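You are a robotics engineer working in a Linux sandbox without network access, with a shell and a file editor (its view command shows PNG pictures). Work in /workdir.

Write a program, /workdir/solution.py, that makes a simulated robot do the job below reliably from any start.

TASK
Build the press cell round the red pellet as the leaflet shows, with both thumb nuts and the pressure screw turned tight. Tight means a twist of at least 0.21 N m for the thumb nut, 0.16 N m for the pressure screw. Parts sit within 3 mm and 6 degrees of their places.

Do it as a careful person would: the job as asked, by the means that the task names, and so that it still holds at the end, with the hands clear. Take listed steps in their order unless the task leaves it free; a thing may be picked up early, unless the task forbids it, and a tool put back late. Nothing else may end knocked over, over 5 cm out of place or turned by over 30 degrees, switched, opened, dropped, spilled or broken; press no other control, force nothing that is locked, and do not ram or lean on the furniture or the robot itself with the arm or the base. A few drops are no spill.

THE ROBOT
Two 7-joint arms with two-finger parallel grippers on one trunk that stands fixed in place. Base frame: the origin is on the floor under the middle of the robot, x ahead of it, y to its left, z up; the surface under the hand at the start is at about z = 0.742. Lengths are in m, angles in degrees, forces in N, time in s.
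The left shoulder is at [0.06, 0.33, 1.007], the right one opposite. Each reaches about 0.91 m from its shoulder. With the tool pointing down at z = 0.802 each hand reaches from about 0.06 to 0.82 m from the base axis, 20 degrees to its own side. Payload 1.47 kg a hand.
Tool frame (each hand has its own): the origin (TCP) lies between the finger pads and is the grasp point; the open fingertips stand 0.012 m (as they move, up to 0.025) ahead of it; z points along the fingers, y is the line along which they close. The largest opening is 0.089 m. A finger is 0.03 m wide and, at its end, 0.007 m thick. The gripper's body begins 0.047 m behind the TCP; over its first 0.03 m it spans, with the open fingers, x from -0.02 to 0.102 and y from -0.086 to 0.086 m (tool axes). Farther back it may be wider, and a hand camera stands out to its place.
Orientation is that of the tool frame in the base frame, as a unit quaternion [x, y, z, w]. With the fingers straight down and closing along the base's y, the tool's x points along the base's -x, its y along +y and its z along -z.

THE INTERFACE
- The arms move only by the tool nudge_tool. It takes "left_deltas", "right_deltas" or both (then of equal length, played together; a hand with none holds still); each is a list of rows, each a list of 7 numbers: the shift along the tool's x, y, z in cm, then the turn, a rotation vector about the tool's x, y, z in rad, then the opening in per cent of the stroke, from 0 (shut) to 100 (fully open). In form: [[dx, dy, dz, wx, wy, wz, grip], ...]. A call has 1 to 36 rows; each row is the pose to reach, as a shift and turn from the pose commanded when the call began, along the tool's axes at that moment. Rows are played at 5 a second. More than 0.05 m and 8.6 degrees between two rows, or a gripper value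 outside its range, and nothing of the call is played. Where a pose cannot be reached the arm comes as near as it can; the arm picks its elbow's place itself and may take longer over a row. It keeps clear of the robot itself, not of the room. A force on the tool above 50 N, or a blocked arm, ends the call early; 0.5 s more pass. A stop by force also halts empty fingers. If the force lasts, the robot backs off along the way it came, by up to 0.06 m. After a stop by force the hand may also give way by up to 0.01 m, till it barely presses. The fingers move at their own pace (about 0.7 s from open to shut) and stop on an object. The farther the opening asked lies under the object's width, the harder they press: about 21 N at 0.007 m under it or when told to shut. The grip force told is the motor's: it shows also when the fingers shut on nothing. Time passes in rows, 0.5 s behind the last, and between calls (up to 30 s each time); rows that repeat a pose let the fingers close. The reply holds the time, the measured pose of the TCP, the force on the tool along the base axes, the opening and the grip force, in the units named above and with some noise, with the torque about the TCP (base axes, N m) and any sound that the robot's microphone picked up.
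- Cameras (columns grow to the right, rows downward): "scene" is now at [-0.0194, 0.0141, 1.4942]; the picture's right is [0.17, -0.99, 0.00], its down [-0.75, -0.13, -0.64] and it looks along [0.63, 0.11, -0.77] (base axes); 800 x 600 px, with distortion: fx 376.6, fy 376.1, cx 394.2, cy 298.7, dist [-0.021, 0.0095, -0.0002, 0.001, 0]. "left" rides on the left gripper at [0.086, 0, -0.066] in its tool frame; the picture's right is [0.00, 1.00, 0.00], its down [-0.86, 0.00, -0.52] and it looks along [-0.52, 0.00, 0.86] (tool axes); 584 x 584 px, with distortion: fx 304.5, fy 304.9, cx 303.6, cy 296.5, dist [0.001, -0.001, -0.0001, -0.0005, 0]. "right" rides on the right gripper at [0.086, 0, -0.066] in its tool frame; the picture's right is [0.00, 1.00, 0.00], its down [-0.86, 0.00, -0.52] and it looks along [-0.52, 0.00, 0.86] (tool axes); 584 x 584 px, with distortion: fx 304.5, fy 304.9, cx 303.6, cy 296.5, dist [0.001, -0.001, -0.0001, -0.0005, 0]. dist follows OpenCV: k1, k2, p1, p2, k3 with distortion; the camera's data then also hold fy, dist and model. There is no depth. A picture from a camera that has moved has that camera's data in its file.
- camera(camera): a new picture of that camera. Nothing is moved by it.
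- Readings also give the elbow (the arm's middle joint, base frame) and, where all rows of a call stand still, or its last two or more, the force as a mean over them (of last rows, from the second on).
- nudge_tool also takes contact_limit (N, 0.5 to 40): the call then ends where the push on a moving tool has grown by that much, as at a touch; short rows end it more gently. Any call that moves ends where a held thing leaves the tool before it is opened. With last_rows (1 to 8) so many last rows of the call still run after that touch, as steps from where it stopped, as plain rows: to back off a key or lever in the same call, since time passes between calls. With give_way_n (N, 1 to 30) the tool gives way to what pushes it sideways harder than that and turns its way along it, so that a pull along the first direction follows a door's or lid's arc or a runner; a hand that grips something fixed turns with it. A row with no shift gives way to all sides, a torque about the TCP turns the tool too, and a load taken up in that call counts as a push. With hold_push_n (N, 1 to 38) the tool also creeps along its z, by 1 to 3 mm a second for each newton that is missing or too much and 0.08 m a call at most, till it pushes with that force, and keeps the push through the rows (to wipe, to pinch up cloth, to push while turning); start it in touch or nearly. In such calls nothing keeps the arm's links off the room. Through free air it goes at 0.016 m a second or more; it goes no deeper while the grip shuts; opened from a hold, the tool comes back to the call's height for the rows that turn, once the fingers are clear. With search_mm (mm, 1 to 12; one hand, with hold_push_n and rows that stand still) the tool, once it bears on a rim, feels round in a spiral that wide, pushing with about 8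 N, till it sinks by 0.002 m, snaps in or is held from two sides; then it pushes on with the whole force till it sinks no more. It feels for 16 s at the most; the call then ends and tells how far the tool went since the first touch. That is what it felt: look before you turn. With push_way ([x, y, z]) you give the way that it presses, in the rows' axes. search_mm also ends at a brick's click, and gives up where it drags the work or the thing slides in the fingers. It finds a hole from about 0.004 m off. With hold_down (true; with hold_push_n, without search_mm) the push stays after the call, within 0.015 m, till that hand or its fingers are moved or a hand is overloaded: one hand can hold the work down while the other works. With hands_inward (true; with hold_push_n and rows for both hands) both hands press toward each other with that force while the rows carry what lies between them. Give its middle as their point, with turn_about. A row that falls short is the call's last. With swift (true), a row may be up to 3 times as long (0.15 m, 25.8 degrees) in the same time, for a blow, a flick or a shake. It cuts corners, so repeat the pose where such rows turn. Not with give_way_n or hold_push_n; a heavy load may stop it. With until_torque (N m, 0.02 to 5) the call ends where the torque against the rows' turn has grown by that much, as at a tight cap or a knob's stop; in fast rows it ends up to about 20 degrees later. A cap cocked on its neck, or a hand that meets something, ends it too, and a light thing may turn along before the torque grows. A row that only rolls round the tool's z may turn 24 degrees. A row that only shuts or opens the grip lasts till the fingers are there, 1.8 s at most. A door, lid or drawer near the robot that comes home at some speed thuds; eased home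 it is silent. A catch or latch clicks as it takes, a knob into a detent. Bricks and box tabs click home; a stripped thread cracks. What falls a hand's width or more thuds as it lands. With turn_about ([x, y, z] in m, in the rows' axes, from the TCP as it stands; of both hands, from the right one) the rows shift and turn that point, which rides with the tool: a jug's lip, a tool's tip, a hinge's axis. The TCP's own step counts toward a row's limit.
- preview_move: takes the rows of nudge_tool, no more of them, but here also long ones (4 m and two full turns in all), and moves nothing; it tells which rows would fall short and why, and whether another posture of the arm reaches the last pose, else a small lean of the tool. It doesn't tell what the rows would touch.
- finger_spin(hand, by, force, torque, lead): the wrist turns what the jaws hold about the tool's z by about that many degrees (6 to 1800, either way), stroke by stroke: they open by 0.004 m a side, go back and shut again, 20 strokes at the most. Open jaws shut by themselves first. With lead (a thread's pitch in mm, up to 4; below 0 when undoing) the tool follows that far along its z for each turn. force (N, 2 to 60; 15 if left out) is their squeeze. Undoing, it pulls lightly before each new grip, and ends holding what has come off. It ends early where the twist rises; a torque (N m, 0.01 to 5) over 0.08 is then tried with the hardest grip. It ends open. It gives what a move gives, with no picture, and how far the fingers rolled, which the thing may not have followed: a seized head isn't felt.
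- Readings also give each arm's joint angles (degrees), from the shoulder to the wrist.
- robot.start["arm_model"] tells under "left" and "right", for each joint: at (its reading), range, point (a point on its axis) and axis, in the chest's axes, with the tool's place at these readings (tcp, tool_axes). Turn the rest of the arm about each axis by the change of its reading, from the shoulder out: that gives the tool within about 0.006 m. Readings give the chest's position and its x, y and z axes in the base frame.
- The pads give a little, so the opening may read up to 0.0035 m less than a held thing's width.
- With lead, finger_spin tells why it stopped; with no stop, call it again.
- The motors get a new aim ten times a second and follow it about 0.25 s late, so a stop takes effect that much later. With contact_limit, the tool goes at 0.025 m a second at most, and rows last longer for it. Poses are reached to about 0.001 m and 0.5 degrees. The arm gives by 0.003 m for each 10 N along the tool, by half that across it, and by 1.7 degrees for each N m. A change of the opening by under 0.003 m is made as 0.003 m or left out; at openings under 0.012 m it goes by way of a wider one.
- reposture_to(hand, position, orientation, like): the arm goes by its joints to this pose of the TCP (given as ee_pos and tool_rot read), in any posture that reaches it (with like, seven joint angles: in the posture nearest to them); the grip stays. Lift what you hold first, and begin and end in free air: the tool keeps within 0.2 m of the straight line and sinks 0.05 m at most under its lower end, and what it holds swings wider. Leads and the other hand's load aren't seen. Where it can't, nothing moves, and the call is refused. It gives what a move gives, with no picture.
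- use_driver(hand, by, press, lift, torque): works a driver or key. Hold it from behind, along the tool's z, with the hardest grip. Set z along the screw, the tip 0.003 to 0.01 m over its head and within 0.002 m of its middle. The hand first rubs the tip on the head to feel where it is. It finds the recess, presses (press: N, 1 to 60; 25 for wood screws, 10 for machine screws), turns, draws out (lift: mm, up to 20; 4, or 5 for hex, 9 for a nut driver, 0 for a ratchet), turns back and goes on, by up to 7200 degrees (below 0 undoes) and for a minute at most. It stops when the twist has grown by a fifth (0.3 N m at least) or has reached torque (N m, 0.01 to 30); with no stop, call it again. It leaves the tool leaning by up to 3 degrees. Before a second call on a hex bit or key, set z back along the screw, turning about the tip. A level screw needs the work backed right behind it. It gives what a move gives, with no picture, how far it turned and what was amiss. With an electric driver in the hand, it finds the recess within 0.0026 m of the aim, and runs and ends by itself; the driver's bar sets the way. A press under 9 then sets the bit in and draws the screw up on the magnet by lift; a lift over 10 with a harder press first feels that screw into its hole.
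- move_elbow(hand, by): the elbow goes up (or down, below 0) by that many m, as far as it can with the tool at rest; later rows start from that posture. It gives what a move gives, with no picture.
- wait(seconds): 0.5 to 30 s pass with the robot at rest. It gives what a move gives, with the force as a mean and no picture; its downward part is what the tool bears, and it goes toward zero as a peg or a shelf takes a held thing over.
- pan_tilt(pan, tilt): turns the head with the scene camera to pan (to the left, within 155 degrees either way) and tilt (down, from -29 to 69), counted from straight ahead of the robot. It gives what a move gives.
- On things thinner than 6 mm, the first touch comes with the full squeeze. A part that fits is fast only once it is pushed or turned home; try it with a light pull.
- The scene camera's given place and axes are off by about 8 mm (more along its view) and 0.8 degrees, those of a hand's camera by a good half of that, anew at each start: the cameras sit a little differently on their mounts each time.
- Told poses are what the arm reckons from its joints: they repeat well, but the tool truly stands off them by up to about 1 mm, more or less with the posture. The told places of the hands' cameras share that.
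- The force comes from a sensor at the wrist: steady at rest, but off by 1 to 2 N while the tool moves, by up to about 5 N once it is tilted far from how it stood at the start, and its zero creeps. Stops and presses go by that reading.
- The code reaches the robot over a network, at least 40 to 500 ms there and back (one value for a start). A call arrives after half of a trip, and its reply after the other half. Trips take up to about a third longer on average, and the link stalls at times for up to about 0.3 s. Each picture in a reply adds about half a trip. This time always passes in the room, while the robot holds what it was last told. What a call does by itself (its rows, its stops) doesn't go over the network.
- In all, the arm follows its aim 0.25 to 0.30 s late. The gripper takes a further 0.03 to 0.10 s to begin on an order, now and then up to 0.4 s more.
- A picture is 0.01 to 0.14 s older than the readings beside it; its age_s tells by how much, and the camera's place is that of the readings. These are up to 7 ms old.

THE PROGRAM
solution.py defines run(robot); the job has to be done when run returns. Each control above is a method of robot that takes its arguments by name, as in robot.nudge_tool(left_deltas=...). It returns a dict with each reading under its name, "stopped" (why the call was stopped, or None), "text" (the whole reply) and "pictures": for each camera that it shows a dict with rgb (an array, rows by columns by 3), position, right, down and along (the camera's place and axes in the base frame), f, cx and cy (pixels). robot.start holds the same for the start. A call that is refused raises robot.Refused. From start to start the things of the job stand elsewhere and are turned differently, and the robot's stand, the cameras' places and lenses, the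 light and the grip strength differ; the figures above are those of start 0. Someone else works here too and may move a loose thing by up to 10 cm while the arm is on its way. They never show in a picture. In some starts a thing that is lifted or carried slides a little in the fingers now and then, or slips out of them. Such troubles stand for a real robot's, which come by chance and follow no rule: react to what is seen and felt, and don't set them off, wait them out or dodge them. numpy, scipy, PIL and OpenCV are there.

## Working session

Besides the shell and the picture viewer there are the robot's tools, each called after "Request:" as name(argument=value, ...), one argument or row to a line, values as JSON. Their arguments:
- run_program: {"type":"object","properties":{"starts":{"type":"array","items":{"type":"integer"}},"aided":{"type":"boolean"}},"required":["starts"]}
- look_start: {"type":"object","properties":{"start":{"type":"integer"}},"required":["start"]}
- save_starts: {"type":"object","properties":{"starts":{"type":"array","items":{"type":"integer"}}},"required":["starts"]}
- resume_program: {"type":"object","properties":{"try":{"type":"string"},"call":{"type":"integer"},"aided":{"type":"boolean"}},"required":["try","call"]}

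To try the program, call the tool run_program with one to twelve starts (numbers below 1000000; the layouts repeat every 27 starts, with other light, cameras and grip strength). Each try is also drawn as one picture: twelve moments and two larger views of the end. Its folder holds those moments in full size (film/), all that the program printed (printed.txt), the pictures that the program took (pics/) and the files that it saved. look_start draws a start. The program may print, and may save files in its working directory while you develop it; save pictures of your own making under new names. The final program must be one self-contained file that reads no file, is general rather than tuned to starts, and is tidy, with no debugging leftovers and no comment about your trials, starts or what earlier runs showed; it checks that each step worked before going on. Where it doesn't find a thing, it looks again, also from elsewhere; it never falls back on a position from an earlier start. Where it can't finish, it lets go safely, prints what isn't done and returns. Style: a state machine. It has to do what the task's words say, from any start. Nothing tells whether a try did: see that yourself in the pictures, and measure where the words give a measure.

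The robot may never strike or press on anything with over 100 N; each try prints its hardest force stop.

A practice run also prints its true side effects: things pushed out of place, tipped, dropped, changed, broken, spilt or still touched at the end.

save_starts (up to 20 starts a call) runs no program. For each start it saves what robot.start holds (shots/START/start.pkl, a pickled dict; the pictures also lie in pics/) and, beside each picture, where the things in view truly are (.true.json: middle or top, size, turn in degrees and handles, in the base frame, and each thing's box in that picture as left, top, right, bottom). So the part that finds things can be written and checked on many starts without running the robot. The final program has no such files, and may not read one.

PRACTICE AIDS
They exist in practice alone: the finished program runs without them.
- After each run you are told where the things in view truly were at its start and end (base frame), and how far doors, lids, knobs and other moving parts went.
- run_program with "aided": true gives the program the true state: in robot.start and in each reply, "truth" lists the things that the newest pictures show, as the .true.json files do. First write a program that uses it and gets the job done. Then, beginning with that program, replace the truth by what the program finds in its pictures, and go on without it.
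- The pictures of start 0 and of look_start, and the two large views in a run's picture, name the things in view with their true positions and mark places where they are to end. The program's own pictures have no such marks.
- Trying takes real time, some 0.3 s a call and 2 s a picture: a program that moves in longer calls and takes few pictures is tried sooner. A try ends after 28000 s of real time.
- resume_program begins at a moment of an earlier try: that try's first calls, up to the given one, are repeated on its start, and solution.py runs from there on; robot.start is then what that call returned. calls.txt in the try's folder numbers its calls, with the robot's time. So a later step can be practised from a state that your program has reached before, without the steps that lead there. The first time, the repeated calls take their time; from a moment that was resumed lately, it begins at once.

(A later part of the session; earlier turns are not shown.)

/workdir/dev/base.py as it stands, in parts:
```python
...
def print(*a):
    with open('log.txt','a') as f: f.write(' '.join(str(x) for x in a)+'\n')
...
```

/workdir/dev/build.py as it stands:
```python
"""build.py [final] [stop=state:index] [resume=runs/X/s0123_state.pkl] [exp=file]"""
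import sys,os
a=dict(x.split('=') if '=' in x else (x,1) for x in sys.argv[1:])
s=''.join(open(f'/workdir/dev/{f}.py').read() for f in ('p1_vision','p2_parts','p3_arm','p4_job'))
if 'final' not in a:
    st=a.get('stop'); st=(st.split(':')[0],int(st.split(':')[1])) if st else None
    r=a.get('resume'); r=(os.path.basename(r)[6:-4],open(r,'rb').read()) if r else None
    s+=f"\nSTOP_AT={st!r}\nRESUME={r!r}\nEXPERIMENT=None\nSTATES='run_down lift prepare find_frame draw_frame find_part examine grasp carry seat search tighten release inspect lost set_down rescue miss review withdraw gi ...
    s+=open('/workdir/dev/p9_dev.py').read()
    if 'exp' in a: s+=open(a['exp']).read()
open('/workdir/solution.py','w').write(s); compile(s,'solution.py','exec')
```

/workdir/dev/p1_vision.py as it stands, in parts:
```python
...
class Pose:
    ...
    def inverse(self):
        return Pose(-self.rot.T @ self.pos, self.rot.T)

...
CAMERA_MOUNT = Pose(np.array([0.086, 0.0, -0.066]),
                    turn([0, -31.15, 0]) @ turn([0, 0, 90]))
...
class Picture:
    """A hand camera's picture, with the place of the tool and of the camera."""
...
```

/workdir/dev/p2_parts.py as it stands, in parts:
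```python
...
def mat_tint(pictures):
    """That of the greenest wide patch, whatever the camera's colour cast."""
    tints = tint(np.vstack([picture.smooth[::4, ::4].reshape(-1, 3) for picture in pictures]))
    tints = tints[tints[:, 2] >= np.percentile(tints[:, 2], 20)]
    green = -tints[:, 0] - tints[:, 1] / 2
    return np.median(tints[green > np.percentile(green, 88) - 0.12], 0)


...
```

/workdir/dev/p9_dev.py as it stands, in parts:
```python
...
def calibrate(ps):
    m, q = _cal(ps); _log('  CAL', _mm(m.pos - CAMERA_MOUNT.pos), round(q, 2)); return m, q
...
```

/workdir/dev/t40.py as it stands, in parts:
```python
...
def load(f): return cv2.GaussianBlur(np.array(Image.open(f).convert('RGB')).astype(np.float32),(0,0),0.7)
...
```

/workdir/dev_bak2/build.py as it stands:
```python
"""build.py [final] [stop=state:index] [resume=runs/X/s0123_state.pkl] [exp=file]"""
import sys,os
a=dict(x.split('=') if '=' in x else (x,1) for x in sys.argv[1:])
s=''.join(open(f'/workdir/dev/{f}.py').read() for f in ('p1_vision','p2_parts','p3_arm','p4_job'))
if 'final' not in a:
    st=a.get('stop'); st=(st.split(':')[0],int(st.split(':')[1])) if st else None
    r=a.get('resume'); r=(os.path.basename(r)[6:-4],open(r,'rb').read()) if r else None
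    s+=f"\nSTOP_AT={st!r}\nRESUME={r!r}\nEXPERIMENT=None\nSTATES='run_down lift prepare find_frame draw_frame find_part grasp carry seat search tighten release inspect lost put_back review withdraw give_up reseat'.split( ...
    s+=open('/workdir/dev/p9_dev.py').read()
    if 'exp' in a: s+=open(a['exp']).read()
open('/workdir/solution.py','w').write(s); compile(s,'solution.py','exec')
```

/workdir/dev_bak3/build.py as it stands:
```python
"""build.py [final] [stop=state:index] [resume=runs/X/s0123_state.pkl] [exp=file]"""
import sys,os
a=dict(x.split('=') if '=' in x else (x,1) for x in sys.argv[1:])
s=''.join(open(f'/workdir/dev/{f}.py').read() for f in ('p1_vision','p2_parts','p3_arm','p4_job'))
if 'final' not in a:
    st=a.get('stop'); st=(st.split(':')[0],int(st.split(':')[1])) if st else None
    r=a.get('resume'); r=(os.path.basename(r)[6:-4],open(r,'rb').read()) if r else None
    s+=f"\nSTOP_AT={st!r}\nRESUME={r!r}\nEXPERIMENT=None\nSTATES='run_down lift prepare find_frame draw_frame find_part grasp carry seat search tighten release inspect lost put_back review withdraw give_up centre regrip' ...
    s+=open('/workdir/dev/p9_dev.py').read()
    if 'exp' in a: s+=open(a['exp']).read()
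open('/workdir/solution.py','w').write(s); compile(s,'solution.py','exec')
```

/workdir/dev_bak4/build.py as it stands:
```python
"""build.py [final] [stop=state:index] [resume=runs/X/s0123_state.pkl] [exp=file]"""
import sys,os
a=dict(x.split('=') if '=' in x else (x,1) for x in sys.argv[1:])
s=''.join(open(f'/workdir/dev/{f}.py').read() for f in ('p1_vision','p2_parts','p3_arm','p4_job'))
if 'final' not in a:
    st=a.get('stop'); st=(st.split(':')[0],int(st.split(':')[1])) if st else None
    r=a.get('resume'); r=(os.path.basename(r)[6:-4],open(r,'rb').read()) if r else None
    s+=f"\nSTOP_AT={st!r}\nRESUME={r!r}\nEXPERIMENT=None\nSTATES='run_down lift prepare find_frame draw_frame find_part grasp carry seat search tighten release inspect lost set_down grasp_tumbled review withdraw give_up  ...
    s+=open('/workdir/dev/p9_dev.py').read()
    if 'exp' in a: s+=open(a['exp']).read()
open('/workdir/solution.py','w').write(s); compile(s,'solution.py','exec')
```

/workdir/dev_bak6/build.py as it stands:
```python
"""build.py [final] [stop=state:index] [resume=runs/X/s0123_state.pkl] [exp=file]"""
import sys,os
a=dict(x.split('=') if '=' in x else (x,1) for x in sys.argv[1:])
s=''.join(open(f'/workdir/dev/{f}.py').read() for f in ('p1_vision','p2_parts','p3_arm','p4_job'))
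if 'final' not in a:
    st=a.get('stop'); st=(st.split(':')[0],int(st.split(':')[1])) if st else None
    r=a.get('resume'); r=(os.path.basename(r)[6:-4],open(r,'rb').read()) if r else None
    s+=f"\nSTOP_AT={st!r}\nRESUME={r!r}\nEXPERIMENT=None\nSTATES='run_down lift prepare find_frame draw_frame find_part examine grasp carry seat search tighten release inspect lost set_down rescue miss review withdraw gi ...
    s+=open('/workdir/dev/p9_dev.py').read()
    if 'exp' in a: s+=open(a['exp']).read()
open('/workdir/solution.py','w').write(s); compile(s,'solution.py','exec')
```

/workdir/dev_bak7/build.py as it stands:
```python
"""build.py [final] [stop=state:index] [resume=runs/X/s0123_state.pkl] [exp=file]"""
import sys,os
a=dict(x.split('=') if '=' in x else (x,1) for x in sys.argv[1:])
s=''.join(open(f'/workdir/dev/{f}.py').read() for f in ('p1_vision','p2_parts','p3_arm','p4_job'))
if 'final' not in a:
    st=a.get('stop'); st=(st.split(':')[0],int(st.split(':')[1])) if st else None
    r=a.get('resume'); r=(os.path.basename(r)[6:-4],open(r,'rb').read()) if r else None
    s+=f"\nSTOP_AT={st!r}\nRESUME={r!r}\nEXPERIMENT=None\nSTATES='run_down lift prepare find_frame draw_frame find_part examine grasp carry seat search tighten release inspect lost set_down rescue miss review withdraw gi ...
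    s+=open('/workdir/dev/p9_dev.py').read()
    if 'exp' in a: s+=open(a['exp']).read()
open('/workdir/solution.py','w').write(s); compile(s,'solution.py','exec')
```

Request:
save_starts(
  starts=[1080,1081,1082,1083,1084,1085,1086,1087,1088,1089,1090,1091,1092,1093,1094,1095,1096,1097,1098,1099],
)

```text
shots/1080: start.pkl, pics/000_scene.true.json, pics/000_right.true.json, pics/000_left.true.json
shots/1081: start.pkl, pics/000_scene.true.json, pics/000_right.true.json, pics/000_left.true.json
shots/1082: start.pkl, pics/000_scene.true.json, pics/000_right.true.json, pics/000_left.true.json
shots/1083: start.pkl, pics/000_scene.true.json, pics/000_right.true.json, pics/000_left.true.json
shots/1084: start.pkl, pics/000_scene.true.json, pics/000_right.true.json, pics/000_left.true.json
shots/1085: start.pkl, pics/000_scene.true.json, pics/000_right.true.json, pics/000_left.true.json
shots/1086: start.pkl, pics/000_scene.true.json, pics/000_right.true.json, pics/000_left.true.json
shots/1087: start.pkl, pics/000_scene.true.json, pics/000_right.true.json, pics/000_left.true.json
shots/1088: start.pkl, pics/000_scene.true.json, pics/000_right.true.json, pics/000_left.true.json
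shots/1089: start.pkl, pics/000_scene.true.json, pics/000_right.true.json, pics/000_left.true.json
shots/1090: start.pkl, pics/000_scene.true.json, pics/000_right.true.json, pics/000_left.true.json
shots/1091: start.pkl, pics/000_scene.true.json, pics/000_right.true.json, pics/000_left.true.json
shots/1092: start.pkl, pics/000_scene.true.json, pics/000_right.true.json, pics/000_left.true.json
shots/1093: start.pkl, pics/000_scene.true.json, pics/000_right.true.json, pics/000_left.true.json
shots/1094: start.pkl, pics/000_scene.true.json, pics/000_right.true.json, pics/000_left.true.json
shots/1095: start.pkl, pics/000_scene.true.json, pics/000_right.true.json, pics/000_left.true.json
shots/1096: start.pkl, pics/000_scene.true.json, pics/000_right.true.json, pics/000_left.true.json
shots/1097: start.pkl, pics/000_scene.true.json, pics/000_right.true.json, pics/000_left.true.json
shots/1098: start.pkl, pics/000_scene.true.json, pics/000_right.true.json, pics/000_left.true.json
shots/1099: start.pkl, pics/000_scene.true.json, pics/000_right.true.json, pics/000_left.true.json
```

Request:
save_starts(
  starts=[1100,1101,1102,1103,1104,1105,1106,1107,1108,1109,1110,1111,1112,1113,1114,1115,1116,1117,1118,1119],
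)

```text
shots/1100: start.pkl, pics/000_scene.true.json, pics/000_right.true.json, pics/000_left.true.json
shots/1101: start.pkl, pics/000_scene.true.json, pics/000_right.true.json, pics/000_left.true.json
shots/1102: start.pkl, pics/000_scene.true.json, pics/000_right.true.json, pics/000_left.true.json
shots/1103: start.pkl, pics/000_scene.true.json, pics/000_right.true.json, pics/000_left.true.json
shots/1104: start.pkl, pics/000_scene.true.json, pics/000_right.true.json, pics/000_left.true.json
shots/1105: start.pkl, pics/000_scene.true.json, pics/000_right.true.json, pics/000_left.true.json
shots/1106: start.pkl, pics/000_scene.true.json, pics/000_right.true.json, pics/000_left.true.json
shots/1107: start.pkl, pics/000_scene.true.json, pics/000_right.true.json, pics/000_left.true.json
shots/1108: start.pkl, pics/000_scene.true.json, pics/000_right.true.json, pics/000_left.true.json
shots/1109: start.pkl, pics/000_scene.true.json, pics/000_right.true.json, pics/000_left.true.json
shots/1110: start.pkl, pics/000_scene.true.json, pics/000_right.true.json, pics/000_left.true.json
shots/1111: start.pkl, pics/000_scene.true.json, pics/000_right.true.json, pics/000_left.true.json
shots/1112: start.pkl, pics/000_scene.true.json, pics/000_right.true.json, pics/000_left.true.json
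shots/1113: start.pkl, pics/000_scene.true.json, pics/000_right.true.json, pics/000_left.true.json
shots/1114: start.pkl, pics/000_scene.true.json, pics/000_right.true.json, pics/000_left.true.json
shots/1115: start.pkl, pics/000_scene.true.json, pics/000_right.true.json, pics/000_left.true.json
shots/1116: start.pkl, pics/000_scene.true.json, pics/000_right.true.json, pics/000_left.true.json
shots/1117: start.pkl, pics/000_scene.true.json, pics/000_right.true.json, pics/000_left.true.json
shots/1118: start.pkl, pics/000_scene.true.json, pics/000_right.true.json, pics/000_left.true.json
shots/1119: start.pkl, pics/000_scene.true.json, pics/000_right.true.json, pics/000_left.true.json
```

Request:
save_starts(
  starts=[1120,1121,1122,1123,1124,1125,1126,1127,1128,1129,1130,1131,1132,1133,1134,1135,1136,1137,1138,1139],
)

```text
shots/1120: start.pkl, pics/000_scene.true.json, pics/000_right.true.json, pics/000_left.true.json
shots/1121: start.pkl, pics/000_scene.true.json, pics/000_right.true.json, pics/000_left.true.json
shots/1122: start.pkl, pics/000_scene.true.json, pics/000_right.true.json, pics/000_left.true.json
shots/1123: start.pkl, pics/000_scene.true.json, pics/000_right.true.json, pics/000_left.true.json
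shots/1124: start.pkl, pics/000_scene.true.json, pics/000_right.true.json, pics/000_left.true.json
shots/1125: start.pkl, pics/000_scene.true.json, pics/000_right.true.json, pics/000_left.true.json
shots/1126: start.pkl, pics/000_scene.true.json, pics/000_right.true.json, pics/000_left.true.json
shots/1127: start.pkl, pics/000_scene.true.json, pics/000_right.true.json, pics/000_left.true.json
shots/1128: start.pkl, pics/000_scene.true.json, pics/000_right.true.json, pics/000_left.true.json
shots/1129: start.pkl, pics/000_scene.true.json, pics/000_right.true.json, pics/000_left.true.json
shots/1130: start.pkl, pics/000_scene.true.json, pics/000_right.true.json, pics/000_left.true.json
shots/1131: start.pkl, pics/000_scene.true.json, pics/000_right.true.json, pics/000_left.true.json
shots/1132: start.pkl, pics/000_scene.true.json, pics/000_right.true.json, pics/000_left.true.json
shots/1133: start.pkl, pics/000_scene.true.json, pics/000_right.true.json, pics/000_left.true.json
shots/1134: start.pkl, pics/000_scene.true.json, pics/000_right.true.json, pics/000_left.true.json
shots/1135: start.pkl, pics/000_scene.true.json, pics/000_right.true.json, pics/000_left.true.json
shots/1136: start.pkl, pics/000_scene.true.json, pics/000_right.true.json, pics/000_left.true.json
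shots/1137: start.pkl, pics/000_scene.true.json, pics/000_right.true.json, pics/000_left.true.json
shots/1138: start.pkl, pics/000_scene.true.json, pics/000_right.true.json, pics/000_left.true.json
shots/1139: start.pkl, pics/000_scene.true.json, pics/000_right.true.json, pics/000_left.true.json
```

Request:
save_starts(
  starts=[1140,1141,1142,1143,1144,1145,1146,1147,1148,1149,1150,1151,1152,1153,1154,1155,1156,1157,1158,1159],
)

```text
shots/1140: start.pkl, pics/000_scene.true.json, pics/000_right.true.json, pics/000_left.true.json
shots/1141: start.pkl, pics/000_scene.true.json, pics/000_right.true.json, pics/000_left.true.json
shots/1142: start.pkl, pics/000_scene.true.json, pics/000_right.true.json, pics/000_left.true.json
shots/1143: start.pkl, pics/000_scene.true.json, pics/000_right.true.json, pics/000_left.true.json
shots/1144: start.pkl, pics/000_scene.true.json, pics/000_right.true.json, pics/000_left.true.json
shots/1145: start.pkl, pics/000_scene.true.json, pics/000_right.true.json, pics/000_left.true.json
shots/1146: start.pkl, pics/000_scene.true.json, pics/000_right.true.json, pics/000_left.true.json
shots/1147: start.pkl, pics/000_scene.true.json, pics/000_right.true.json, pics/000_left.true.json
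shots/1148: start.pkl, pics/000_scene.true.json, pics/000_right.true.json, pics/000_left.true.json
shots/1149: start.pkl, pics/000_scene.true.json, pics/000_right.true.json, pics/000_left.true.json
shots/1150: start.pkl, pics/000_scene.true.json, pics/000_right.true.json, pics/000_left.true.json
shots/1151: start.pkl, pics/000_scene.true.json, pics/000_right.true.json, pics/000_left.true.json
shots/1152: start.pkl, pics/000_scene.true.json, pics/000_right.true.json, pics/000_left.true.json
shots/1153: start.pkl, pics/000_scene.true.json, pics/000_right.true.json, pics/000_left.true.json
shots/1154: start.pkl, pics/000_scene.true.json, pics/000_right.true.json, pics/000_left.true.json
shots/1155: start.pkl, pics/000_scene.true.json, pics/000_right.true.json, pics/000_left.true.json
shots/1156: start.pkl, pics/000_scene.true.json, pics/000_right.true.json, pics/000_left.true.json
shots/1157: start.pkl, pics/000_scene.true.json, pics/000_right.true.json, pics/000_left.true.json
shots/1158: start.pkl, pics/000_scene.true.json, pics/000_right.true.json, pics/000_left.true.json
shots/1159: start.pkl, pics/000_scene.true.json, pics/000_right.true.json, pics/000_left.true.json
```

Request:
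save_starts(
  starts=[1160,1161,1162,1163,1164,1165,1166,1167,1168,1169,1170,1171,1172,1173,1174,1175,1176,1177,1178,1179],
)

```text
shots/1160: start.pkl, pics/000_scene.true.json, pics/000_right.true.json, pics/000_left.true.json
shots/1161: start.pkl, pics/000_scene.true.json, pics/000_right.true.json, pics/000_left.true.json
shots/1162: start.pkl, pics/000_scene.true.json, pics/000_right.true.json, pics/000_left.true.json
shots/1163: start.pkl, pics/000_scene.true.json, pics/000_right.true.json, pics/000_left.true.json
shots/1164: start.pkl, pics/000_scene.true.json, pics/000_right.true.json, pics/000_left.true.json
shots/1165: start.pkl, pics/000_scene.true.json, pics/000_right.true.json, pics/000_left.true.json
shots/1166: start.pkl, pics/000_scene.true.json, pics/000_right.true.json, pics/000_left.true.json
shots/1167: start.pkl, pics/000_scene.true.json, pics/000_right.true.json, pics/000_left.true.json
shots/1168: start.pkl, pics/000_scene.true.json, pics/000_right.true.json, pics/000_left.true.json
shots/1169: start.pkl, pics/000_scene.true.json, pics/000_right.true.json, pics/000_left.true.json
shots/1170: start.pkl, pics/000_scene.true.json, pics/000_right.true.json, pics/000_left.true.json
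shots/1171: start.pkl, pics/000_scene.true.json, pics/000_right.true.json, pics/000_left.true.json
shots/1172: start.pkl, pics/000_scene.true.json, pics/000_right.true.json, pics/000_left.true.json
shots/1173: start.pkl, pics/000_scene.true.json, pics/000_right.true.json, pics/000_left.true.json
shots/1174: start.pkl, pics/000_scene.true.json, pics/000_right.true.json, pics/000_left.true.json
shots/1175: start.pkl, pics/000_scene.true.json, pics/000_right.true.json, pics/000_left.true.json
shots/1176: start.pkl, pics/000_scene.true.json, pics/000_right.true.json, pics/000_left.true.json
shots/1177: start.pkl, pics/000_scene.true.json, pics/000_right.true.json, pics/000_left.true.json
shots/1178: start.pkl, pics/000_scene.true.json, pics/000_right.true.json, pics/000_left.true.json
shots/1179: start.pkl, pics/000_scene.true.json, pics/000_right.true.json, pics/000_left.true.json
```

Request:
save_starts(
  starts=[1180,1181,1182,1183,1184,1185,1186,1187,1188,1189,1190,1191,1192,1193,1194,1195,1196,1197,1198,1199],
)

```text
shots/1180: start.pkl, pics/000_scene.true.json, pics/000_right.true.json, pics/000_left.true.json
shots/1181: start.pkl, pics/000_scene.true.json, pics/000_right.true.json, pics/000_left.true.json
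shots/1182: start.pkl, pics/000_scene.true.json, pics/000_right.true.json, pics/000_left.true.json
shots/1183: start.pkl, pics/000_scene.true.json, pics/000_right.true.json, pics/000_left.true.json
shots/1184: start.pkl, pics/000_scene.true.json, pics/000_right.true.json, pics/000_left.true.json
shots/1185: start.pkl, pics/000_scene.true.json, pics/000_right.true.json, pics/000_left.true.json
shots/1186: start.pkl, pics/000_scene.true.json, pics/000_right.true.json, pics/000_left.true.json
shots/1187: start.pkl, pics/000_scene.true.json, pics/000_right.true.json, pics/000_left.true.json
shots/1188: start.pkl, pics/000_scene.true.json, pics/000_right.true.json, pics/000_left.true.json
shots/1189: start.pkl, pics/000_scene.true.json, pics/000_right.true.json, pics/000_left.true.json
shots/1190: start.pkl, pics/000_scene.true.json, pics/000_right.true.json, pics/000_left.true.json
shots/1191: start.pkl, pics/000_scene.true.json, pics/000_right.true.json, pics/000_left.true.json
shots/1192: start.pkl, pics/000_scene.true.json, pics/000_right.true.json, pics/000_left.true.json
shots/1193: start.pkl, pics/000_scene.true.json, pics/000_right.true.json, pics/000_left.true.json
shots/1194: start.pkl, pics/000_scene.true.json, pics/000_right.true.json, pics/000_left.true.json
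shots/1195: start.pkl, pics/000_scene.true.json, pics/000_right.true.json, pics/000_left.true.json
shots/1196: start.pkl, pics/000_scene.true.json, pics/000_right.true.json, pics/000_left.true.json
shots/1197: start.pkl, pics/000_scene.true.json, pics/000_right.true.json, pics/000_left.true.json
shots/1198: start.pkl, pics/000_scene.true.json, pics/000_right.true.json, pics/000_left.true.json
shots/1199: start.pkl, pics/000_scene.true.json, pics/000_right.true.json, pics/000_left.true.json
```

```bash
cd /workdir/dev && cat > t46.py <<'E'
from L import *
from multiprocessing import Pool
cv2.setNumThreads(1)
def job(s):
    st=pickle.load(open(f'/workdir/shots/{s}/start.pkl','rb')); out=[]
    for side in ('left','right'):
        p=Picture(st['pictures'][side],st[side+'_ee_pos'],st[side+'_grip_width'],CAMERA_MOUNT)
        m,q=calibrate([p]); d=CAMERA_MOUNT.inverse()@m
        out.append([s,side=='right',*mat_tint([p]),p.grain,*(1000*d.pos),*Rotation.from_matrix(d.rot).as_rotvec(degrees=True),q,p.lens[0],st['chest position'][2]])
    zs=[t['centre'][2] for c in ('scene','left','right') for t in json.load(open(f'/workdir/shots/{s}/pics/000_{c}.true.json'))['things'] if 'frame' in t['name']]
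    return [o+[zs[0] if zs else np.nan] for o in out]
if __name__=='__main__':
    with Pool(2) as P: A=np.array([r for o in P.map(job,range(1000,1200)) for r in o],float)
    np.save('survey.npy',A); np.set_printoptions(precision=3)
    names='R/G B/G G grain dx dy dz rx ry rz share f chestz framez'.split()
    for k,n in enumerate(names,2):
        o=np.argsort(A[:,k]); o=o[~np.isnan(A[o,k])]
        f=lambda i:f"{int(A[i,0])}{'LR'[int(A[i,1])]}:{A[i,k]:.3f}"
        print(f'{n:7} mean {np.nanmean(A[:,k]):.3f} sd {np.nanstd(A[:,k]):.3f} |',*map(f,o[:3]),'|',*map(f,o[-3:]))
E
export OMP_NUM_THREADS=1 OPENBLAS_NUM_THREADS=1; time python3 t46.py
```

```text
R/G     mean -0.238 sd 0.036 | 1098L:-0.478 1068L:-0.348 1035R:-0.345 | 1111R:-0.158 1147R:-0.156 1028R:-0.137
B/G     mean -0.188 sd 0.038 | 1038L:-0.351 1058L:-0.279 1108L:-0.277 | 1068R:-0.077 1162R:-0.076 1098L:-0.061
G       mean 4.854 sd 0.135 | 1185R:4.499 1068R:4.531 1161R:4.534 | 1126L:5.230 1063R:5.234 1087L:5.239
grain   mean 1.098 sd 0.321 | 1194R:0.800 1182L:0.800 1183R:0.800 | 1051L:1.871 1122L:1.873 1112L:1.887
dx      mean 0.036 sd 2.829 | 1027L:-9.644 1138L:-8.665 1119L:-7.890 | 1157R:6.190 1092R:6.206 1074R:7.583
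dy      mean -1.290 sd 2.889 | 1186R:-11.107 1112R:-8.598 1018R:-8.159 | 1169L:4.807 1045L:4.819 1125L:4.850
dz      mean 0.411 sd 5.488 | 1077L:-11.016 1060R:-10.783 1153L:-10.597 | 1018R:16.723 1183L:17.318 1104L:19.156
rx      mean -0.094 sd 0.286 | 1088L:-0.802 1168R:-0.768 1068L:-0.711 | 1171R:0.622 1166L:0.684 1035L:0.941
ry      mean 0.107 sd 0.284 | 1076L:-0.633 1045R:-0.569 1112L:-0.566 | 1092R:0.863 1185R:0.874 1042L:0.975
rz      mean 0.001 sd 0.270 | 1134R:-0.760 1089R:-0.750 1114R:-0.676 | 1161L:0.765 1142L:0.793 1005R:0.856
share   mean 0.856 sd 0.033 | 1038L:0.686 1138L:0.716 1123L:0.725 | 1037L:0.941 1158R:0.951 1017R:0.951
f       mean 304.500 sd 0.000 | 1000L:304.500 1000R:304.500 1001L:304.500 | 1198R:304.500 1199L:304.500 1199R:304.500
chestz  mean 1.007 sd 0.000 | 1151R:1.007 1151L:1.007 1194R:1.007 | 1104L:1.007 1179L:1.007 1179R:1.007
framez  mean 0.809 sd 0.000 | 1000L:0.809 1000R:0.809 1001L:0.809 | 1198R:0.809 1199L:0.809 1199R:0.809
real	1m1.474s
user	1m42.560s
sys	0m16.157s
```

```bash
cd /workdir && python3 dev/build.py
```

```text
(no output)
```

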